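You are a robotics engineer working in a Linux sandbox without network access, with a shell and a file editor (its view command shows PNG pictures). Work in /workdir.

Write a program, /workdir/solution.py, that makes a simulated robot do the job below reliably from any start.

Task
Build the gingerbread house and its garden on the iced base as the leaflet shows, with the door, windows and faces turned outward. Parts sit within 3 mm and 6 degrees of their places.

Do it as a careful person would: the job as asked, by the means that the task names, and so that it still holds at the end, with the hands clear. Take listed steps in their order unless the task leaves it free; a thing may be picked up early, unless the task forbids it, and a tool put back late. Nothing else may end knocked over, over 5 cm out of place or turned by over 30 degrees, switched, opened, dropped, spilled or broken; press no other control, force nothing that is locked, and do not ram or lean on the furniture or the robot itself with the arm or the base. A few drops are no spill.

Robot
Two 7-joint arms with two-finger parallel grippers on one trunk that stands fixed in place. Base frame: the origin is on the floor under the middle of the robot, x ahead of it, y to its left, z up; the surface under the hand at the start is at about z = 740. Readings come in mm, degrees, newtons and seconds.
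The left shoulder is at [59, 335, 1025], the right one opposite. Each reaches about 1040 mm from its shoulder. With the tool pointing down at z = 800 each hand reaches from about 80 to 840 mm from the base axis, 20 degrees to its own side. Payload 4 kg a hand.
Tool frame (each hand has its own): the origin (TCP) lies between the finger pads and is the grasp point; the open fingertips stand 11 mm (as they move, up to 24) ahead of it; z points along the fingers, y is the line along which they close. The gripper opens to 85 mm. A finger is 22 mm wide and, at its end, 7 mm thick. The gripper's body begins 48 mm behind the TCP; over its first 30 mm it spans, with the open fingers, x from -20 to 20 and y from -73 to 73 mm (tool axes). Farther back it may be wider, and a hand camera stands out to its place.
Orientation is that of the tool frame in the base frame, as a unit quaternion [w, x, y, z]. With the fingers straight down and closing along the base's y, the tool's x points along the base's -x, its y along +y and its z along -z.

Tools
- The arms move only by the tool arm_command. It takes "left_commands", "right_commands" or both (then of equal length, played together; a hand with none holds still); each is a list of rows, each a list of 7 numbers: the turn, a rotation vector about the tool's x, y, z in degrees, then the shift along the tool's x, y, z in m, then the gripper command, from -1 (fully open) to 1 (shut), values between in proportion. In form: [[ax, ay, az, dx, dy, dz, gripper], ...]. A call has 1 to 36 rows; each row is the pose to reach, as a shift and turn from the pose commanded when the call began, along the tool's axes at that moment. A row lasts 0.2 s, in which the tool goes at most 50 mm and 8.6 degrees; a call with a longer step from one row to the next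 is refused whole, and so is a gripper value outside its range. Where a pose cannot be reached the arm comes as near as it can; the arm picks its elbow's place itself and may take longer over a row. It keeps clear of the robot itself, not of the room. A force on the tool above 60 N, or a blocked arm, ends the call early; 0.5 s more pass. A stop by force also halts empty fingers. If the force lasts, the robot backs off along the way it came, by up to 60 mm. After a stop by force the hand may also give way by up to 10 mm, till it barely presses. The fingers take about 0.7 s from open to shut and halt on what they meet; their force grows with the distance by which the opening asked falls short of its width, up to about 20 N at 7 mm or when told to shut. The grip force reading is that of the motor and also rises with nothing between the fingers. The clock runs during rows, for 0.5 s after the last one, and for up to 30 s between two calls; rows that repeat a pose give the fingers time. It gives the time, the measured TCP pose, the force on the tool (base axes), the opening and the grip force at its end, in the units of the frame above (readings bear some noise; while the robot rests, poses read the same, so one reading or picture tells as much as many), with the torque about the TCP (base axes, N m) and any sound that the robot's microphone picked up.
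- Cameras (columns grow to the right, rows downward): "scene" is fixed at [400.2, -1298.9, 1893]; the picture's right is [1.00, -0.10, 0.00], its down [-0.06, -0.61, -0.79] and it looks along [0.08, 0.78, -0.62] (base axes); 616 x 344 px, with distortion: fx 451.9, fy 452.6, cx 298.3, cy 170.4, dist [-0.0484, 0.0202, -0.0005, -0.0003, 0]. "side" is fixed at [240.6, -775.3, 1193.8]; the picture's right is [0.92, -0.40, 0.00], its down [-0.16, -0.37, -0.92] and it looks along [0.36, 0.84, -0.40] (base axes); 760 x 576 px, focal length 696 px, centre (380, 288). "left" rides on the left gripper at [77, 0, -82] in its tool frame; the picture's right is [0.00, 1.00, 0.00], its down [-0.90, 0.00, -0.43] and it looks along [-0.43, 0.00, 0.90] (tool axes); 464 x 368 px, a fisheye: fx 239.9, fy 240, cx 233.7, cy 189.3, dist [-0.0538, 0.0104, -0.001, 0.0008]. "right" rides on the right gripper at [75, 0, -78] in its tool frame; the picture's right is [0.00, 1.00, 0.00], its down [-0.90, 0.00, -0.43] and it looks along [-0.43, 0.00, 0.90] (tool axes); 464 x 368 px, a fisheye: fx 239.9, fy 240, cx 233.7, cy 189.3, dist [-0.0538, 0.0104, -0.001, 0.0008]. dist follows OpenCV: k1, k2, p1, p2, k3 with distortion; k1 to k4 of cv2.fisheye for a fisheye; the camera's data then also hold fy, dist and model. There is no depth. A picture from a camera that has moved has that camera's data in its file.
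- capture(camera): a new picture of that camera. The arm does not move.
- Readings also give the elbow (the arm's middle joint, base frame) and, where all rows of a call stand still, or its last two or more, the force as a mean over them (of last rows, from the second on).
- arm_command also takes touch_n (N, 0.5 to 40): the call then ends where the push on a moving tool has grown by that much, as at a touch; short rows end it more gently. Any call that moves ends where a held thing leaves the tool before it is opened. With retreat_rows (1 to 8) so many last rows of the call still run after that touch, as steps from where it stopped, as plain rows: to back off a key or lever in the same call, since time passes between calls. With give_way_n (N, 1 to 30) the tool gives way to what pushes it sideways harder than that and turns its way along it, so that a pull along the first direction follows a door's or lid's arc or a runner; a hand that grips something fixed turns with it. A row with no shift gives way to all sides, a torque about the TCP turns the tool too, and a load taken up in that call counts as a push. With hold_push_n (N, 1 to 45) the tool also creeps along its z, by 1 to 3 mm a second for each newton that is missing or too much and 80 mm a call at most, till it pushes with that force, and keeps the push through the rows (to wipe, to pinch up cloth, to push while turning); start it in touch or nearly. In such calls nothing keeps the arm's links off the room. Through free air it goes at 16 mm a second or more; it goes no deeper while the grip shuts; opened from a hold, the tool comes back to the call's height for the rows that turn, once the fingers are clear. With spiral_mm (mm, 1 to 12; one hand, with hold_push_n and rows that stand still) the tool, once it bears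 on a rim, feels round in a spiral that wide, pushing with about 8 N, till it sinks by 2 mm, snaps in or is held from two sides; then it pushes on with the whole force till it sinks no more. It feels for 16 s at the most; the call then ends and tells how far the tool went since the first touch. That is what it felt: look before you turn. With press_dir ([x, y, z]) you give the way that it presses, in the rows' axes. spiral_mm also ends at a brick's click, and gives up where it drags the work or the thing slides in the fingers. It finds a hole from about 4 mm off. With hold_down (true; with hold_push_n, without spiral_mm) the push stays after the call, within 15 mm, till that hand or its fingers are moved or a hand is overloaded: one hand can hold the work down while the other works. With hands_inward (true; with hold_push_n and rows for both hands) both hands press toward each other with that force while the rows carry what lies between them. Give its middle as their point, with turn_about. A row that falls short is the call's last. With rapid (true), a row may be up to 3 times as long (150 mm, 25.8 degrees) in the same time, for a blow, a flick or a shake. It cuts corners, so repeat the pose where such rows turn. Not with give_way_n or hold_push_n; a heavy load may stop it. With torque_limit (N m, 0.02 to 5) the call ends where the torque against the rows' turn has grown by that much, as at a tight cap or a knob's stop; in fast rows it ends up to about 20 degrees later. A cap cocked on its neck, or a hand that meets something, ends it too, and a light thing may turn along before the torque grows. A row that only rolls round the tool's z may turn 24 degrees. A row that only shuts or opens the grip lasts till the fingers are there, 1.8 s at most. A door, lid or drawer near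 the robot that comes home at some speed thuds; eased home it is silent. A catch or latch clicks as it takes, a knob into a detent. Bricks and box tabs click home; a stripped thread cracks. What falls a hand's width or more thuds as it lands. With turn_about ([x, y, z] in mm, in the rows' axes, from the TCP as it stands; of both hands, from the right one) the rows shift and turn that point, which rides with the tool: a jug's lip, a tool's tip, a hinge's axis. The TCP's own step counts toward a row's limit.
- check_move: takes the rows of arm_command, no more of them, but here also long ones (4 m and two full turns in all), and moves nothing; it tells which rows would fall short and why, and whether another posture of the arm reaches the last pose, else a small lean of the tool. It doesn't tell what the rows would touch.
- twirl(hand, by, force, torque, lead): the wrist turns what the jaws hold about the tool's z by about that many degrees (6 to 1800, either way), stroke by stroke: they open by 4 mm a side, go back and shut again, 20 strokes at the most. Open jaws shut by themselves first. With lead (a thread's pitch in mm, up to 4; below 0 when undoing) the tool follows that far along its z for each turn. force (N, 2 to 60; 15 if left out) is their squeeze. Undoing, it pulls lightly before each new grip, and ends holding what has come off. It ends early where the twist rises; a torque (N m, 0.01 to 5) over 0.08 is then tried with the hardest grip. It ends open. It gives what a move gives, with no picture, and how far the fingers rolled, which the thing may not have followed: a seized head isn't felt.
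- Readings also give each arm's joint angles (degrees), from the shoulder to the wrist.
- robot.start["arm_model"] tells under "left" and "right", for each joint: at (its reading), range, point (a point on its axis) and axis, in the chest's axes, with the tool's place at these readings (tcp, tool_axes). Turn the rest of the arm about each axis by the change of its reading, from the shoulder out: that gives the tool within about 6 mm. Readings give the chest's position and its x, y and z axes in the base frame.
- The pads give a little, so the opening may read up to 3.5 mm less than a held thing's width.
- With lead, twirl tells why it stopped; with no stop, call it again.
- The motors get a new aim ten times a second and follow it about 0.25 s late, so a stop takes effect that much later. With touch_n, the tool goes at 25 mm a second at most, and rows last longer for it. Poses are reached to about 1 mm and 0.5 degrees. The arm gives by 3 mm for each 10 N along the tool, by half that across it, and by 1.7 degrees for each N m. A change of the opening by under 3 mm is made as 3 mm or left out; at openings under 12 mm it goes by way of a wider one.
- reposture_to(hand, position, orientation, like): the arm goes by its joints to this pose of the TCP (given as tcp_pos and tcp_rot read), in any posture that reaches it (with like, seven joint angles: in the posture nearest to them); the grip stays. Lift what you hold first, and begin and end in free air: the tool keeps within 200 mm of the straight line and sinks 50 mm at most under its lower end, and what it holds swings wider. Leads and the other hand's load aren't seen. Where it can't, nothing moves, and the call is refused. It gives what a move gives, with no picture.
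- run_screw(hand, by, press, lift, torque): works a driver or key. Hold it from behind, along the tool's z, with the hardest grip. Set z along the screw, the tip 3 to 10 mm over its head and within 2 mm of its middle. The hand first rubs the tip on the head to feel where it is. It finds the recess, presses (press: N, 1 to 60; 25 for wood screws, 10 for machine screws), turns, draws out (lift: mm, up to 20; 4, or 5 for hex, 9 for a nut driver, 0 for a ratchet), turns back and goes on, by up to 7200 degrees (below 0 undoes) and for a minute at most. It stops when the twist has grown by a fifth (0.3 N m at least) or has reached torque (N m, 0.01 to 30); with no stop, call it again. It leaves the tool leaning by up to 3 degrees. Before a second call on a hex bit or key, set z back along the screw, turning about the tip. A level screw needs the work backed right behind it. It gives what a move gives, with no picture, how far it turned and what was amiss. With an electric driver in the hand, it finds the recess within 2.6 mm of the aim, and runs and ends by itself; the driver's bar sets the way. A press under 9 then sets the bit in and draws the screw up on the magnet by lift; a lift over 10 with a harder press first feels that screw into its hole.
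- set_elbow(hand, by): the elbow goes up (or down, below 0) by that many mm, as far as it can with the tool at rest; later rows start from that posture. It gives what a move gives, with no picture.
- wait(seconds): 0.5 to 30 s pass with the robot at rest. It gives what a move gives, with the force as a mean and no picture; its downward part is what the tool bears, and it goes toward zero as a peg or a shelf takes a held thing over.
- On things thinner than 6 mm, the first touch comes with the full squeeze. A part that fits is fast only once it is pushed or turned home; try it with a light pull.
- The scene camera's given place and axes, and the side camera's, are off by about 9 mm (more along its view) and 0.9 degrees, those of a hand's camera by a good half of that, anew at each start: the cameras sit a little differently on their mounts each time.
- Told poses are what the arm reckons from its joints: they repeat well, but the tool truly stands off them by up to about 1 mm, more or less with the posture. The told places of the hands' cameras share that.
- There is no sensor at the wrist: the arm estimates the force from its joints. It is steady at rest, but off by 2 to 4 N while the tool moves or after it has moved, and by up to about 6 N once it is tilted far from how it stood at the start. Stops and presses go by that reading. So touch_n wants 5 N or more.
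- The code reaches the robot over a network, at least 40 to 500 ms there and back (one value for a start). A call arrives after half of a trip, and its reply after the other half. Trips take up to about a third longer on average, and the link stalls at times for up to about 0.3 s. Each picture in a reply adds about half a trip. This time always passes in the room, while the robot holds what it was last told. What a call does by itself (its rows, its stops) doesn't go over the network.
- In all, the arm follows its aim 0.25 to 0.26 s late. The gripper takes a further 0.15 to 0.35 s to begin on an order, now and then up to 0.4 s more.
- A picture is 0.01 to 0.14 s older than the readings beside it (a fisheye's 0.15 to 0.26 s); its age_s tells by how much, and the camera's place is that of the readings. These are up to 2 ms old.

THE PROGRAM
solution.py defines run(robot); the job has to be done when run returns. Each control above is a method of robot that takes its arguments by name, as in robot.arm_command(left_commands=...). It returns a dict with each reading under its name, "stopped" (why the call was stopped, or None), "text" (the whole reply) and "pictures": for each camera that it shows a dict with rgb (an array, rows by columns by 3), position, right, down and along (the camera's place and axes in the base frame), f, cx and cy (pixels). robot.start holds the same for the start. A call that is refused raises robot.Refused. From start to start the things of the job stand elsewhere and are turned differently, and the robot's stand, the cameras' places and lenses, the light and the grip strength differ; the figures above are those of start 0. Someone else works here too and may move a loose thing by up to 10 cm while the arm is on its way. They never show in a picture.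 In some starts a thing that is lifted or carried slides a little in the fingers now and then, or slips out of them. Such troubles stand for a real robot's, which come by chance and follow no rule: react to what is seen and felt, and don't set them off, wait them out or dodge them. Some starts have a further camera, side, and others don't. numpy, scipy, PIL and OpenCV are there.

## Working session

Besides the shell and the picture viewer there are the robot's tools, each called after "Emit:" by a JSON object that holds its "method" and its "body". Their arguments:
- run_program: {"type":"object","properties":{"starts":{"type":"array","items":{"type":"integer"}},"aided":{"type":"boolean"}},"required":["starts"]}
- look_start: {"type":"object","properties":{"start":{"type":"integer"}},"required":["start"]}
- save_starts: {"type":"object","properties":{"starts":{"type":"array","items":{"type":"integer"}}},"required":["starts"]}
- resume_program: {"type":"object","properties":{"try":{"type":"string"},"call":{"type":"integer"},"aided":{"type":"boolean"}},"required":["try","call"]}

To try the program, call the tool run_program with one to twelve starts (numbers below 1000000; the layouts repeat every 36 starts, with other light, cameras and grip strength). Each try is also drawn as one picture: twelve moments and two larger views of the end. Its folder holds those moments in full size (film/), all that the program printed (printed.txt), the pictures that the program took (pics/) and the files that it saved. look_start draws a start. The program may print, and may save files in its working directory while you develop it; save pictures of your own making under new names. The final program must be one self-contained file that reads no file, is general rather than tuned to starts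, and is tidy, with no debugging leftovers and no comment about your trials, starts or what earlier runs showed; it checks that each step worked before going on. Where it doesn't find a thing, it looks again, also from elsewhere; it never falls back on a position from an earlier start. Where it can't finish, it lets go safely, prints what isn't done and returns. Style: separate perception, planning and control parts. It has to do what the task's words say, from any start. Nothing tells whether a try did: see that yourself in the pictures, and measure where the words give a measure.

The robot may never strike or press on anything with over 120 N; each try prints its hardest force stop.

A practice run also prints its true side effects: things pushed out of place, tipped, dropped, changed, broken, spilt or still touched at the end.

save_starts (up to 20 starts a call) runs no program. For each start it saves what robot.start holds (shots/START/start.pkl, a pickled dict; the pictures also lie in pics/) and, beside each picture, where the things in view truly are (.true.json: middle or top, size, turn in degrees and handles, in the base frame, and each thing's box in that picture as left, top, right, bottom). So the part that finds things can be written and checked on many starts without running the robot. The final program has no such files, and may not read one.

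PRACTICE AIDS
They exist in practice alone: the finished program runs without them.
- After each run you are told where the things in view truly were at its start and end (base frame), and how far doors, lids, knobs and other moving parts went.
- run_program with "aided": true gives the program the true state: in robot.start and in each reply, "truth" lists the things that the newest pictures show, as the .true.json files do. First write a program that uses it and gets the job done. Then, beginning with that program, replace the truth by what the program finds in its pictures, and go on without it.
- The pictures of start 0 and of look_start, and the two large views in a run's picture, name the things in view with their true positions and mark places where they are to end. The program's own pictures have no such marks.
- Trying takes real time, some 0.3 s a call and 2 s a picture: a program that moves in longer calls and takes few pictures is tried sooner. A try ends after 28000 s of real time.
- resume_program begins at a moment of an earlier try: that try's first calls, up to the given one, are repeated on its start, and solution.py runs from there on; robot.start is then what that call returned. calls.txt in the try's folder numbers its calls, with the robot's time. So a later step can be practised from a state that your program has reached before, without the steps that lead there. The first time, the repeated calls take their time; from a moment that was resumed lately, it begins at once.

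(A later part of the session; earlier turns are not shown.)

```bash
cd /workdir && cat src/4_planning.py
```

```text
# =====================================================================================
# Planning
# =====================================================================================

SHOULDERS = {"left": np.array([59.0, 335.0, 1025.0]), "right": np.array([59.0, -335.0, 1025.0])}
UPPER_ARM, FOREARM, WRIST = 421.0, 314.5, 309.5
MAX_REACH, MAX_TWIST = 726.0, 155.0
FINGERS_DOWN = frame(ry=180)
NEAR_EDGE = 275.0       # nothing is moved nearer to the robot than this, lest it leave the table
HOVER = 10.0     # how far a held part stays from everything while it is lined up


class Trouble(Exception):
    """A step did not work or cannot be done."""


def forearm(side, point, axis):
    """The forearm's direction and the wrist's distance from the shoulder, for a TCP and a tool axis."""
    reach = point - WRIST * axis - SHOULDERS[side]
    line, distance = unit(reach), np.clip(norm(reach, axis=-1, keepdims=True), 200.0, 733.0)
    along = (UPPER_ARM ** 2 - FOREARM ** 2 + distance ** 2) / (2 * distance)
    across = unit(np.cross(UP, line))
    elbow = unit(np.cross(line, across) + across * (0.3 if side == "left" else -0.3))
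    return unit(line * (distance - along) - elbow * np.sqrt(UPPER_ARM ** 2 - along ** 2)), norm(reach, axis=-1)


def tool_pose(side, point, axis, twist_angle):
    """The pose with this TCP and tool axis in which the last joint stands at about this angle."""
    y = unit(np.cross(axis, forearm(side, point, axis)[0]))
    return make_pose(np.c_[np.cross(y, axis), y, axis], point) @ frame(rz=twist_angle)


def posture(side, poses):
    """For tool poses: the wrist's distance from the shoulder, its bend and its twist."""
    x, y, axis, point = np.moveaxis(poses[..., :3, :], -1, 0)
    arm, distance = forearm(side, point, axis)
    bend = np.arccos(np.clip(dot(arm, axis), -1, 1))
    return distance, np.degrees(bend), np.degrees(np.arctan2(-dot(arm, y), dot(arm, x)))


def twist(side, poses):
    return posture(side, poses)[2]


def strain(side, poses):
    """How near the arm is to its limits in tool poses; over 1 is out of reach."""
    distance, bend, turn = posture(side, poses)
    near_trunk = np.maximum(420 - poses[..., 0, 3] + WRIST * poses[..., 0, 2], 0) / 220
    return np.max(np.abs([(distance - 540) / (MAX_REACH - 540), (bend - 62) / 50, turn / MAX_TWIST, near_trunk]), axis=0)


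def within_reach(side, pose, pivot, limit=MAX_REACH):
    """The pose, leaned about a point toward the shoulder as far as the arm's length needs."""
    for _ in range(8):
        wrist = pose[:3, 3] - WRIST * pose[:3, 2]
        excess = norm(wrist - SHOULDERS[side]) - limit
        if excess < 0.1:
            break
        axis = np.cross(unit(wrist - SHOULDERS[side]), wrist - pivot)
        pose = turned(pose, unit(axis) * min(math.degrees(excess / norm(axis)), 10.0), pivot)
    return pose


def gaze(side, target, distance, twist_angle, tilt=(0.0, 0.0, 0.0)):
    """A tool pose that points down at a target from a distance, so that its camera has it in clear view."""
    axis = unit(0.15 * unit(target - SHOULDERS[side]) - UP + tilt)
    leaned = within_reach(side, tool_pose(side, target - axis * distance, axis, 0.0), target, 700.0)
    return tool_pose(side, leaned[:3, 3], leaned[:3, 2], twist_angle)


def clearance(boxes, pose, cloud):
    """The distance of boxes, given in the frame of a pose, from the table and from a cloud of points."""
    free = (np.minimum(boxes[:, 0] * pose[2, :3], boxes[:, 1] * pose[2, :3]).sum(1) + pose[2, 3]).min() - TABLE_Z
    free, points = min(free, 20.0), pose[:3, :3].T @ (cloud - pose[:3, 3]).T
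    points = points[:, ((points > boxes.min((0, 1))[:, None] - 20) & (points < boxes.max((0, 1))[:, None] + 20)).all(0)]
    beyond = np.maximum(np.maximum(boxes[:, 0, :, None] - points, points - boxes[:, 1, :, None]), 0)
    return min(free, math.sqrt((beyond ** 2).sum(1).min(initial=np.inf)))


def route(side, start, start_twist, end, opening, load, cloud):
    """Poses from start to end on the lowest arch that keeps the hand and its load clear."""
    boxes, end_twist = hand_boxes(opening), twist(side, end)
    pivot = np.array([0.0, 0.0, fingertip(opening)]) if load is None else load.local[:3, 3]

    def pose_at(share, top):
        progress = share if top is None else smooth((share - 0.12) / 0.76)
        axis, point = (start + (end - start) * progress)[:3, 2:].T
        if top is not None:
            point[2] += (top - point[2]) * smooth(min(share, 1 - share) / 0.3)
        pose = tool_pose(side, point, unit(axis), start_twist + (end_twist - start_twist) * progress)
        return within_reach(side, pose, apply(pose, pivot), MAX_REACH + 3)

    def room(pose):
        free = clearance(boxes, pose, cloud)
        return free if load is None else min(free, clearance(load.model.bounds[None], pose @ load.local, cloud))

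    ends = [(pose[:3, 3], room(pose)) for pose in (start, end)]
    best = (-np.inf, None)
    for lift in (None, 0, 30, 60, 100, 150):
        top = None if lift is None else max(start[2, 3], end[2, 3]) + lift
        poses = [pose_at(share, top) for share in np.linspace(0, 1, 61)[1:]]
        wanted = [min([18.0] + [0.7 * free - 0.5 + 0.2 * norm(pose[:3, 3] - at) for at, free in ends]) for pose in poses]
        spare = min(room(pose) - need for pose, need in zip(poses, wanted))
        best = max(best, (spare, poses), key=lambda entry: entry[0])
        if spare >= 0:
            break
    if best[0] < -9:
        raise Trouble("no clear way for the %s hand" % side)
    return best[1]


def arm_line(side, tool):
    """Points along the middle of an arm, from the back of the gripper to the elbow."""
    point, axis = tool[:3, 3], tool[:3, 2]
    wrist = point - WRIST * axis
    return np.r_[np.linspace(point - 190 * axis, wrist, 4), np.linspace(wrist, wrist - FOREARM * forearm(side, point, axis)[0], 8)]


def viewpoint(scene, side, twist_now, part, tools, opening):
    """A pose from which one hand sees, along the jaws' line, the part that the other holds in these tool poses."""
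    holder = next(other for other in SHOULDERS if other != side)
    hands = [Thing("hand", hand_model(round(opening)), tool) for tool in tools]
    loads = [apply(tool @ part.local, part.model.cloud) for tool in tools]
    target = np.mean([load.mean(0) for load in loads], axis=0)
    cloud = np.vstack([scene.cloud(without=[part])] + loads + [apply(hand.pose, hand.model.cloud) for hand in hands])
    others = solids_of([thing for thing in scene if thing is not part and thing.model is not LEAFLET])
    axes = [-direction(turn) * direction(tilt)[1] - UP * direction(tilt)[0] for turn in range(0, 360, 15) for tilt in (25, 40, 55)]
    poses = np.array([tool_pose(side, target - axis * distance, axis, angle)
                      for axis in axes for distance in (160, 220) for angle in range(-135, 136, 45)])
    poses = poses[strain(side, poses) < 0.92]
    eyes = poses[:, :3, :3] @ CAMERA + poses[:, :3, 3]
    worth = (np.abs(unit(eyes - target) @ tools[0][:3, 1]) - norm(eyes - target, axis=1) / 600
             - np.abs(twist(side, poses) - twist_now) / 2500 + 1)
    best, other_arm = (0.0, None), np.vstack([arm_line(holder, tool) for tool in tools])
    for k in np.argsort(-worth):
        if worth[k] <= best[0]:
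            break
        apart = norm(arm_line(side, poses[k])[:, None] - other_arm, axis=2).min()
        if apart > 190 and clearance(hand_boxes(85), poses[k], cloud) >= 20:
            seen = np.mean([first_hits(others + solids_of([hand]), eyes[k], load[::7] - eyes[k])[0] > 0.99
                            for hand, load in zip(hands, loads)])
            best = max(best, (worth[k] * (0.3 + 0.7 * seen), poses[k]), key=lambda entry: entry[0])
    return best[1]


class Hold:
    """A way to hold a thing: the tool's pose in the thing's frame and the openings that go with it."""

    def __init__(self, anchor, depth, width, squeezed, play, cost, leans=(0,)):
        self.tool = anchor @ FINGERS_DOWN @ frame(z=depth - fingertip(width))
        self.width, self.squeezed, self.cost, self.leans = width, squeezed, cost, np.array(leans)
        self.wide, self.loose = width + 2 * play, width + play


def face_hold(anchor, cost):
    """A cookie by its faces. It breaks in a harder grip, and it may be leaned in its slot for reach."""
    return Hold(anchor, 12, 7, 6.4, 8, cost, (0, -3, 3, -6, 6))


def cookie_holds(*anchors):
    """With the hand tilted in the cookie's plane."""
    return [face_hold(frame(x, 0, z, ry=tilt) @ frame(rz=flip), abs(tilt) / 35 + abs(x) / 40)
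            for x, z in anchors for tilt in (0, -12, 12, -24, 24, -35, 35) for flip in (0, 180)]


def peg_holds():
    """A gable by one of its pegs, which lets the hand lean far out of its plane."""
    x, z = on_slope(31, 2)
    return [Hold(frame(rz=turn) @ frame(x, 0, z, ry=PITCH) @ frame(rx=tilt, z=abs(tilt) / 16) @ frame(rz=flip), 0, 18, 17.2, 6, 5)
            for turn in (0, 180) for tilt in (-24, -14, 14, 24) for flip in (-90, 90)]


def branch_holds():
    """By the branches on one side, which leaves room for the forked tree."""
    return [face_hold(frame(rz=turn) @ frame(7 + direction(tilt) @ (11, 12, 0), 0, 60 - tilt / 4, ry=tilt) @ frame(rz=flip), tilt / 35)
            for turn in (0, 180) for tilt in (0, 12, 24, 35) for flip in (0, 180)]


def knob_holds():
    """By the knob, with the lowest corner of the fingers just clear of the roof."""
    return [Hold(frame(z=8 + np.abs(direction(tilt)) @ (12, 11, 0), ry=tilt, rz=turn), 12, 19.2, 17.8, 8, abs(tilt) / 40)
            for turn in range(0, 360, 30) for tilt in (0, -14, 14, -27, 27, -40, 40)]


def cane_holds():
    """Across the hook, which keeps the hand slim toward the house."""
    return [Hold(frame(11, shift, 57 - abs(tilt) / 9, rx=tilt) @ frame(rz=turn), 12, 30, 29.3, 6,
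                 abs(tilt) / 35 + abs(shift) / 12)
            for shift in (0, -6, 6) for tilt in (0, -12, 12, -24, 24, -35, 35) for turn in (-90, 90)]


def stick_holds(along=0.0, rolls=(0,)):
    """From above, with the lowest corner of the fingers just under the stick's axis."""
    return [Hold(frame(along + 7 * np.sign(tilt), rx=roll) @ frame(z=11 * abs(direction(tilt)[1]) - 3.4 + abs(roll) / 10, ry=tilt)
                 @ frame(rz=flip), 0, 10, 9.3, 7, abs(tilt) / 20 + abs(roll) / 6 + abs(along) / 20)
            for tilt in (0, -12, 12, -24, 24) for roll in rolls for flip in (0, 180)]


HOLDS = {DOOR_GABLE: cookie_holds((0, 103)) + peg_holds(), WINDOW_GABLE: cookie_holds((0, 103)) + peg_holds(),
         WALL: cookie_holds((0, 62)), FENCE: cookie_holds((0, 24), (-12, 24), (12, 24), (-24, 24), (24, 24)),
         MAN: cookie_holds((0, 57)), SNOWMAN: cookie_holds((0, 47)), FORKED_TREE: cookie_holds((0, 58)),
         POINTED_TREE: branch_holds(), ROOF: knob_holds(), CANE: cane_holds(), STICK: [hold for along in (0, -25, 25, -50, 50) for hold in stick_holds(along)]}


class Place:
    """Where a part belongs: its equally good poses, and its way there along its own z.

    The part is clear of all at 'depth' above its seat, meets what guides it at 'entry', and is let
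    go at 'release' from its seat. 'guides' names the places of the parts that it has to fit.
    """

    def __init__(self, name, model, poses, depth=TAB_DEPTH, entry=TAB_DEPTH, guides=(), release=np.eye(4)):
        self.name, self.model, self.poses, self.release = name, model, poses, release
        self.depth, self.entry, self.guides = depth, entry, guides


def leaflet_steps():
    """The places on the base in the order of the leaflet; those in one list take parts that are alike."""
    house, gables = frame(HOUSE_X, np.mean(GABLE_Y)), ("door gable", "window gable")
    slot = {name: frame(*centre) for name, centre in GARDEN_SLOTS.items()}
    x, z = on_slope(ROOF_SIZE[0] / 2 + 0.5, 0)
    ridge = house @ frame(z=APEX + STICK_RADIUS / direction(90 - PITCH)[0])
    sides = (("right", 0), ("left", 180))
    return [[Place("door gable", DOOR_GABLE, [frame(HOUSE_X, GABLE_Y[0])])],
            [Place("window gable", WINDOW_GABLE, [frame(HOUSE_X, GABLE_Y[1], rz=180)])],
            [Place(name + " wall", WALL, [house @ frame(rz=turn) @ frame(50, rz=90)], 80, 46, gables) for name, turn in sides],
            [Place(name + " roof", ROOF, [house @ frame(rz=turn) @ frame(x, 0, z, ry=PITCH)], 14, 12, gables, frame(z=0.5))
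             for name, turn in sides],
            [Place("gingerbread man", MAN, [slot["gingerbread man"]])],
            [Place("snowman", SNOWMAN, [slot["snowman"]])],
            [Place("forked tree", FORKED_TREE, [slot["forked tree"]])],
            [Place("peppermint stick", STICK, [ridge @ frame(rz=turn) for turn in (-90, 90)], 10, 3, (), frame(z=1.0))],
            [Place(name + " fence", FENCE, [slot[name + " fence"]]) for name, _ in sides],
            [Place(name + " cane", CANE, [frame(x, CANE_Y, rz=turn)], release=frame(z=2.5, ry=-2.5))
             for (name, turn), x in zip(sides, CANE_X[::-1])],
            [Place("pointed tree", POINTED_TREE, [slot["forked tree"] @ frame(rz=turn) for turn in (-90, 90)],
                   76, 40, ("forked tree",))]]


def guided(goal, model, guides):
    """The goal, shifted as the parts that it has to fit (pairs of a true and a planned pose) stand off."""
    shifts = []
    for true, planned in guides:
        crossing = apply(inverse(planned) @ goal, model.middle) * (1, 0, 1)
        shifts.append((apply(true, crossing) - apply(planned, crossing)) * (1, 1, 0))
    return shifted(goal, np.clip(np.mean(shifts, axis=0), -2, 2)) if shifts else goal


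def strain_cost(side, tools, limit=1.0):
    """The cost of reaching each of some groups of tool poses; infinite beyond the limit."""
    worst = strain(side, tools).max(-1)
    return np.where(worst > limit, np.inf, 6 * np.maximum(worst - 0.6, 0) ** 2)


def crowding_cost(tools, opening, cloud):
    free = min(clearance(hand_boxes(opening), tool, cloud) for tool in tools)
    return max(10 - free, 0) / 5 if free > 0.5 else np.inf


class Pick:
    """The cheapest way for one hand to take a part in one hold."""

    def __init__(self, side, part, hold, cloud):
        self.side, self.part, self.hold, self.cost = side, part, hold, np.inf
        tools = np.array([[self.tool(lean, rise) for rise in (0, TAB_DEPTH + 3)] for lean in hold.leans])
        costs = hold.cost + 0.25 * np.abs(hold.leans) + strain_cost(side, tools)
        for k in np.argsort(costs):
            if costs[k] < self.cost:
                cost = costs[k] + crowding_cost(tools[k], self.opening(hold.leans[k]), cloud)
                if cost < self.cost:
                    self.cost, self.lean, self.twist = cost, hold.leans[k], twist(side, tools[k, 0])

    def tool(self, lean, rise=0.0):
        start = along_line(*self.part.pose[:3, [3, 0]].T) if len(self.hold.leans) > 1 else self.part.pose
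        return start @ frame(rx=lean) @ frame(z=rise) @ self.hold.tool

    def opening(self, lean):
        """Wide enough to pass the top of a part that does not yet lean as the hand does."""
        if len(self.hold.leans) == 1:
            return self.hold.wide
        top = apply(inverse(self.tool(lean)) @ self.part.pose, (0, 0, self.part.model.bounds[1, 2]))
        return self.hold.wide + 2 * abs(top[1])


class Plan:
    """A pick, and the pose of a place to which it brings the part."""

    def __init__(self, pick, place, goal):
        self.pick, self.place, self.goal = pick, place, goal
        self.tools = np.array([goal @ place.release @ frame(z=z) @ pick.hold.tool for z in (0, place.depth + HOVER)])
        self.cost = pick.cost


def plans_for(scene, part, places, origin, holds=None):
    """For each place, whose poses are given in the frame 'origin': the plans that touch nothing."""
    cloud = scene.cloud(without=[part])
    around_part = cloud[norm(cloud - part.pose[:3, 3], axis=1) < 300]
    picks = [Pick(side, part, hold, around_part) for side in SHOULDERS for hold in holds or HOLDS[part.model]]
    plans = {}
    for place in places:
        around_place = cloud[norm(cloud - (origin @ place.poses[0])[:3, 3], axis=1) < 300]
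        plans[part, place] = [Plan(pick, place, goal) for pick in picks if pick.cost < np.inf for goal in place.poses]
        for plan in plans[part, place]:
            plan.cost += crowding_cost(origin @ plan.tools, plan.pick.hold.loose, around_place)
    return plans


def cheapest(plans, origin, limit):
    """The cost of the best of some plans, with the reach at the place, and that plan. 99 stands for none."""
    best = (99.0, None)
    for side in SHOULDERS:
        own = [plan for plan in plans if plan.pick.side == side and plan.cost < np.inf]
        if own:
            tools = origin @ np.array([plan.tools for plan in own])
            turning = np.abs(twist(side, tools[:, 0]) - [plan.pick.twist for plan in own]) / 400
            costs = strain_cost(side, tools, limit) + turning + [plan.cost for plan in own]
            best = min(best, (costs.min(), own[costs.argmin()]), key=lambda entry: entry[0])
    return best


def pair_up(plans, origin, limit=1.0):
    """Pairs like parts with their places at the least cost. Gives the costs and plans, cheapest first."""
    parts, places = (list(dict.fromkeys(keys)) for keys in zip(*plans))
    best = {pair: cheapest(options, origin, limit) for pair, options in plans.items()}
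    pairings = [[best[pair] for pair in zip(order, places)] for order in itertools.permutations(parts)]
    return sorted(min(pairings, key=lambda pairing: sum(cost for cost, _ in pairing)), key=lambda entry: entry[0])


def step_plans(scene, parts, places, origin):
    return {pair: plans for part in parts for pair, plans in plans_for(scene, part, places, origin).items()}


def forecast(scene, steps):
    """The plans of all steps, each made as if those before were done and the base stood free."""
    scene, result = scene.copy(), []
    base = scene["base"]
    base.put(shifted(level(base.pose), (0, 3000, 0)), None)
    for places in steps:
        parts = [thing for thing in scene if thing.model is places[0].model]
        if parts[0].model is not STICK:
            result.append(step_plans(scene, parts, places, base.pose))
        for part, place in zip(parts, places):
            part.put(base.pose @ place.poses[0], base)
    return result


def margin(model, pose, cloud):
    """The level distance of points from the outline of a thing; below 0 where they lie inside it."""
    beyond = np.abs(apply(inverse(level(pose)), cloud) - model.middle)[:, :2] - np.ptp(model.bounds, axis=0)[:2] / 2
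    return (norm(np.maximum(beyond, 0), axis=1) + np.minimum(beyond.max(1), 0)).min()


def clear_shifts(scene, reach=200):
    """The shifts by which the base can slide in a straight line, nearest first."""
    base = scene["base"]
    cloud = scene.cloud(without=[thing for thing in scene if thing.model in (BASE, STICK)])
    cloud = cloud[(cloud[:, 2] < TABLE_Z + 30) & (norm(cloud - base.pose[:3, 3], axis=1) < reach + 220)]
    nearest = apply(base.pose, BASE.cloud)[:, 0].min()
    needed, shifts = min(margin(BASE, base.pose, cloud) - 1, 18), [np.zeros(3)]
    for angle in range(0, 360, 10):
        for shift in np.outer(np.arange(12, reach, 12), direction(angle)):
            if margin(BASE, shifted(base.pose, shift), cloud) < needed or nearest + shift[0] < min(nearest, NEAR_EDGE):
                break
            shifts.append(shift)
    return sorted(shifts, key=norm)


def base_shift(scene, steps):
    """The shift of the base that brings all its places within reach; zero if they are."""
    plans, origin = forecast(scene, steps), level(scene["base"].pose)

    def cost(shift, limit):
        return sum(cost for step in plans for cost, _ in pair_up(step, shifted(origin, shift), limit)) + norm(shift) / 15

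    if cost(np.zeros(3), 0.98) < 99:
        return np.zeros(3)
    return min((shift for shift in clear_shifts(scene) if shift[0] <= 0), key=lambda shift: cost(shift, 0.96))


def drag_tool(scene, shift):
    """The hand and the pose in which one open finger stands in the gable's slot, to slide the base by a shift."""
    base, options = scene["base"], []
    along, across = (shift @ base.pose[:3, :3])[:2]
    spot = base.pose @ frame(HOUSE_X + 16, GABLE_Y[0], -5, rz=0 if across > 0 else 180) @ frame(rx=6)
    for side, flip in itertools.product(SHOULDERS, (0, 180)):
        tool = spot @ frame(y=46, rz=flip) @ FINGERS_DOWN @ frame(z=-fingertip(85))
        options.append((strain(side, np.array([tool, shifted(tool, shift)])).max(), side, tool))
    return min(options, key=lambda option: option[0])[1:]


def parking_place(scene, shift):
    """A free spot on the table for the stick, clear of the base's way."""
    base = scene["base"]
    cloud = np.vstack([scene.cloud(without=[scene["peppermint stick"]])[::2]]
                      + [apply(shifted(base.pose, shift * share), BASE.cloud[::3]) for share in (0.5, 1)])
    spots = [frame(x, y, TABLE_Z + STICK_RADIUS, rz=turn) for x in range(340, 741, 25) for y in range(-440, 441, 40)
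             for turn in (0, 45, 90, 135)]
    spot = max((spot for spot in spots if stick_axis(spot)[:, 0].min() > NEAR_EDGE + 15),
               key=lambda spot: min(margin(STICK, spot, cloud), 70) - norm(spot[:2, 3] - (480, 0)) / 30)
    return Place("free spot", STICK, [spot, spot @ frame(rz=180)], 20, 3, (), frame(z=0.5))
```

```bash
cd /workdir && cat src/5_control.py src/6_job.py
```

```text
# =====================================================================================
# Control
# =====================================================================================

TOUCH = 8.0     # N


class Setback(Trouble):
    """A step did not work, but may at another try."""


class Arm:
    """One arm with its gripper and camera. Poses are true ones, that is, corrected by the calibration."""

    def __init__(self, robot, side, readings):
        self.robot, self.side, self.readings = robot, side, readings
        self.sign = 1 if side == "left" else -1
        chest = make_pose(np.transpose(readings["chest axes"]), readings["chest position"])
        self.calibration = Calibration(readings["arm_model"][side], chest)
        self.aim, self.asked, self.load, self.other = self.told, 85.0, None, None

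    def read(self, name):
        return self.readings["%s_%s" % (self.side, name)]

    @property
    def told(self):
        return make_pose(Rotation.from_quat(np.roll(self.read("tcp_rot"), -1)).as_matrix(), self.read("tcp_pos"))

    @property
    def pose(self):
        return self.calibration.bend(self.calibration.joint_axes(self.read("joint angles"))) @ self.told

    @property
    def opening(self):
        return self.read("gripper_width")

    @property
    def hand(self):
        return Thing("hand", hand_model(round(self.opening)), self.pose)

    @property
    def twist(self):
        angle = twist(self.side, self.told)
        return angle + 360 * round((self.sign * self.read("joint angles")[6] - angle) / 360)

    def send(self, steps, **options):
        """One call with these steps from the pose last commanded. Gives why it was stopped, if it was."""
        rows = [[*map(float, step[3:]), *map(float, step[:3] / 1000), 1 - 2 * self.asked / 85] for step in steps]
        self.readings.update(self.robot.arm_command(**{self.side + "_commands": rows}, **options))
        self.aim = self.told if self.readings["stopped"] else self.aim @ from_step(steps[-1])
        return self.readings["stopped"]

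    def follow(self, poses, stride=42.0, **options):
        """Moves through poses, by at most 'stride' in a row. Gives why it was stopped, if it was."""
        back = self.told @ inverse(self.pose)
        path = even_steps([self.aim] + [back @ pose for pose in poses], stride, 7.8)
        path.append(path[-1])
        while path:
            steps = (to_step(inverse(self.aim) @ pose) for pose in path[:36])
            steps = list(itertools.takewhile(lambda step: norm(step[3:]) < 165, steps))
            path = path[len(steps):]
            if self.send(steps, **options):
                return self.readings["stopped"]
        # The commanded pose is not told; it is tracked, and drawn toward the measured one.
        miss = to_step(inverse(self.aim) @ self.told)
        self.aim = self.aim @ from_step(miss * (1.0 if norm(miss) > 4 else 0.3))
        return None

    def shift(self, shifts, stride, **options):
        """Moves by shifts from where the tool is. It is not turned, so it keeps its direction exactly."""
        start = make_pose((self.pose @ inverse(self.told) @ self.aim)[:3, :3], self.pose[:3, 3])
        return self.follow([shifted(start, shift) for shift in shifts], stride, **options)

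    def travel(self, pose, scene, opening=None):
        """Goes to a pose on a way that clears the things of the scene."""
        self.asked = self.asked if opening is None else opening
        for _ in range(2):
            cloud = np.r_[scene.cloud(without=[self.load]), apply(self.other.pose, self.other.hand.model.cloud)]
            stopped = self.follow(route(self.side, self.pose, self.twist, pose, max(self.opening, self.asked), self.load, cloud))
            if stopped:
                raise Setback("the %s arm was stopped: %s" % (self.side, stopped))
            if max(gap(self.pose, pose)) < 3:
                return
        raise Trouble("the %s arm falls short" % self.side)

    def grip(self, opening):
        self.asked = opening
        self.send([np.zeros(6)] * 2)

    def grasp(self, hold):
        """Closes the fingers gently; where they stop short, again from wide open. Tells whether they hold something."""
        for attempt in range(4):
            self.grip(hold.squeezed - 0.07 * attempt)
            if self.read("finger_force") > 1.4:
                return True
            self.grip(hold.wide)
        return False

    def look(self):
        picture = self.robot.capture(camera=self.side)["pictures"][self.side]
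        fingers = solids_of([self.hand])[:len(finger_boxes(0))]
        return View(picture, self.calibration, self.read("joint angles"), fingers + solids_of([self.other.hand]))


# =====================================================================================
# The job
# =====================================================================================

NOWHERE = frame(x=-5000)
NUDGES = [(0, 0), (0, 0), (0, 1), (0, -1), (1, 0), (-1, 0), (0, 1.8), (0, -1.8)]
CALIBRATION_VIEWS = [(160, 130), (70, 65), (130, 0), (70, -65), (110, -130)]
LOOKOUTS = [(500, 210), (680, 100), (420, 400), (680, 380), (380, 60)]


class Builder:
    def __init__(self, robot):
        readings = dict(robot.start)
        self.arms = {side: Arm(robot, side, readings) for side in SHOULDERS}
        self.arms["left"].other, self.arms["right"].other = self.arms["right"], self.arms["left"]
        self.scene, self.steps, self.filled = Scene(), leaflet_steps(), {}
        self.base = self.scene.add(Thing("base", BASE, NOWHERE))
        for name, contents in RACK_CONTENTS.items():
            rack = self.scene.add(Thing(name, RACK, NOWHERE))
            for entry in contents:
                self.scene.add(Thing(*entry, rack))
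        for name, model in (("first roof", ROOF), ("second roof", ROOF), ("leaflet", LEAFLET)):
            self.scene.add(Thing(name, model, NOWHERE))
        self.stick = self.scene.add(Thing("peppermint stick", STICK, NOWHERE))

    # ---- Looking

    def use(self, side):
        """Gives one arm, with the other out of its way."""
        self.park(self.arms[side].other)
        return self.arms[side]

    def park(self, arm):
        spot = np.array([340.0, 430.0 * arm.sign, 1040.0])
        if norm(arm.pose[:3, 3] - spot) > 30:
            arm.travel(tool_pose(arm.side, spot, -UP, np.clip(arm.twist, -140, 140)), self.scene)

    def look_at(self, side, target, distance, twist_angle=None, tilt=(0.0, 0.0, 0.0)):
        arm = self.use(side)
        twist_angle = np.clip(arm.twist, -140, 140) if twist_angle is None else twist_angle
        arm.travel(gaze(side, target, distance, twist_angle, tilt), self.scene, None if arm.load else 85.0)
        return arm.look()

    def look_around(self, near):
        """Pictures of the whole table, one by one, beginning near a point."""
        spots = [np.array([x, y * sign, TABLE_Z]) for x, y in LOOKOUTS for sign in (1, -1)]
        for spot in sorted(spots, key=lambda spot: norm(spot - near)):
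            yield self.look_at("left" if spot[1] > 0 else "right", spot, 260)

    def search(self, thing):
        """Finds a thing that lies on the table."""
        for view in self.look_around(thing.pose[:3, 3]):
            if self.spot_stick([view]) if thing is self.stick else locate(self.scene, [view], thing):
                return
        raise Trouble("the %s was not found" % thing.name)

    def spot_stick(self, views):
        pose = find_stick(self.scene, views)
        if pose is not None:
            same_way = pose[:3, 0] @ self.stick.pose[:3, 0] > 0
            self.stick.put(pose if same_way else along_line(pose[:3, 3], -pose[:3, 0]), None)
        return pose is not None

    def survey(self):
        """Finds all things from high above, then works out the errors of arms and cameras at the base."""
        for _ in range(3):
            for arm in self.arms.values():
                arm.calibration.values = np.zeros(13)
                arm.travel(tool_pose(arm.side, np.array([500.0, 210.0 * arm.sign, 1160.0]), -UP, 145.0 * arm.sign), self.scene)
            overviews = [arm.look() for arm in self.arms.values()]
            things = [thing for thing in self.scene if thing.model in FOOTPRINTS]
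            for thing in [thing for thing in things if not locate(self.scene, overviews, thing)]:
                self.search(thing)
            views = [self.look_at(side, self.base.pose[:3, 3], distance, angle * self.arms[side].sign, 0.25 * direction(90 + 144 * k))
                     for side in ("right", "left") for k, (distance, angle) in enumerate(CALIBRATION_VIEWS)]
            scores = calibrate(views + overviews, self.scene, False)
            if slant(self.base.pose) < 0.8:
                scores = calibrate(views + overviews, self.scene, True)
            if min(scores[:len(views)]) > 0.5:
                for thing in things[1:]:
                    locate(self.scene, overviews, thing)
                self.spot_stick(views + overviews)
                return
        raise Trouble("the base could not be measured")

    def anchor_base(self):
        """Measures the base anew after it has moved."""
        self.search(self.base)
        side = min(self.arms, key=lambda side: self.arms[side].load is not None)
        views = [self.look_at(side, self.base.pose[:3, 3], 190, angle) for angle in (-70, 70)]
        if not confirm(self.scene, views, self.base):
            raise Setback("the base does not keep still")

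    def sight(self, view, part):
        """Refits a part that is to be picked up. Tells whether it was seen."""
        if part is self.stick:
            return self.spot_stick([view])
        support = part.parent or part
        if support is not self.base and not confirm(self.scene, [view], support):
            return False
        if part.parent:
            fit = self.scene.fit([view], part, IN_SLOT, (12, 6, 3, 2))
            part.correct(fit.change)
            return fit.score > 0.35
        return True

    def watch(self, arm):
        """Pictures of the place where a hand works, by the other hand and by itself."""
        views = [arm.other.look(), arm.look()]
        if not all([register(self.scene, view) for view in views]):
            raise Trouble("the base has moved")
        return views

    # ---- Handling

    def pick(self, pick):
        """Takes a part and lifts it clear."""
        arm, part, hold = self.use(pick.side), pick.part, pick.hold
        tip = np.array([0.0, 0.0, fingertip(hold.wide)])

        def above(rise):
            tool = pick.tool(pick.lean, rise)
            return within_reach(arm.side, tool, apply(tool, tip))

        expected = part.pose
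        arm.travel(above(55), self.scene, pick.opening(pick.lean))
        if not self.sight(arm.look(), part):
            self.search(part.parent or part)
            raise Setback("the %s was not in its place" % part.name)
        if max(gap(expected, part.pose)) > 12:
            raise Setback("the %s has moved" % part.name)
        if pick.opening(pick.lean) > arm.asked + 3:
            arm.grip(pick.opening(pick.lean))
        arm.follow([above(40)], 15)
        if arm.follow([above(rise) for rise in (25, 15, 0)], 3.5, touch_n=TOUCH):
            arm.follow([above(rise) for rise in (15, 25, 55)], 10)
            raise Setback("the hand touched something at the %s" % part.name)
        if arm.asked > hold.wide + 3:
            arm.grip(hold.wide)
        if not arm.grasp(hold):
            arm.follow([above(rise) for rise in (15, 25, 55)], 10)
            raise Setback("the hand missed the %s" % part.name)
        error = to_step(inverse(arm.pose) @ pick.tool(pick.lean)) * (1, 0, 1, 0, 1, 0)
        part.parent, part.local, arm.load = arm, from_step(error) @ inverse(hold.tool), part
        arm.shift([part.pose[:3, 2] * (TAB_DEPTH + 3)], 6)

    def put(self, plan, parent):
        """Brings the held part to its place and lets go."""
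        arm, part, place = self.arms[plan.pick.side], plan.pick.part, plan.place

        def seat():
            goal = (parent.pose if parent else np.eye(4)) @ plan.goal
            guides = [(self.scene[name].pose, self.base.pose @ pose) for name, pose in map(self.filled.get, place.guides)]
            return guided(goal, part.model, guides) @ place.release

        def tool(goal, rise):
            return goal @ frame(z=rise) @ inverse(part.local)

        def check_load():
            if not measure(self.scene, self.watch(arm), part, IN_HAND, arm.pose @ frame(z=12)):
                raise Trouble("the %s is not in the hand" % part.name)

        arm.travel(tool(seat(), place.depth + HOVER), self.scene)
        tools = [tool(seat(), rise) for rise in (0, place.depth + HOVER)]
        arm.other.travel(viewpoint(self.scene, arm.other.side, arm.other.twist, part, tools, plan.pick.hold.loose), self.scene, 85.0)
        for nudge in NUDGES:
            check_load()
            goal = seat() @ frame(*nudge)
            arm.follow([tool(goal, place.depth + HOVER), tool(goal, place.depth + 3)], 5)
            arm.shift([apply(goal, (0, 0, rise)) - part.pose[:3, 3] for rise in (place.entry + 2, 0.2)], 3, touch_n=TOUCH)
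            check_load()
            miss = to_step(inverse(goal) @ part.pose)
            if miss[2] < 1.8 and norm(miss[:2]) < 2.5 and norm(miss[3:]) < 3:
                break
            arm.shift([goal[:3, 2] * (place.depth + HOVER - miss[2])], 5)
        else:
            raise Trouble("the %s does not go in" % part.name)
        part.put(part.pose, parent)
        arm.load = None
        arm.grip(plan.pick.hold.loose)
        back = shifted(arm.pose, part.pose[:3, 2] * 50)
        arm.follow([shifted(arm.pose, part.pose[:3, 2] * 25), within_reach(arm.side, back, back[:3, 3])], 10)
        measure(self.scene, self.watch(arm), part, LET_GO)

    def fill(self, places):
        """Fills the places of one step."""
        setbacks = 0
        while places := [place for place in places if place.name not in self.filled]:
            used = [name for name, _ in self.filled.values()]
            parts = [t for t in self.scene if t.model is places[0].model and t.name not in used]
            if not in_work_area(parts[0].pose[:3, 3]):
                self.search(parts[0])
            plan = pair_up(step_plans(self.scene, parts, places, self.base.pose), self.base.pose)[0][1]
            if plan is None:
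                raise Trouble("out of reach")
            try:
                self.pick(plan.pick)
            except Setback as setback:
                print(setback)
                if (setbacks := setbacks + 1) > 5:
                    raise
                continue
            self.put(plan, self.base)
            self.filled[plan.place.name] = plan.pick.part.name, plan.goal

    def build(self):
        self.survey()
        for places in self.steps:
            self.fill(places)
        for arm in self.arms.values():
            self.park(arm)


def run(robot):
    Builder(robot).build()
```

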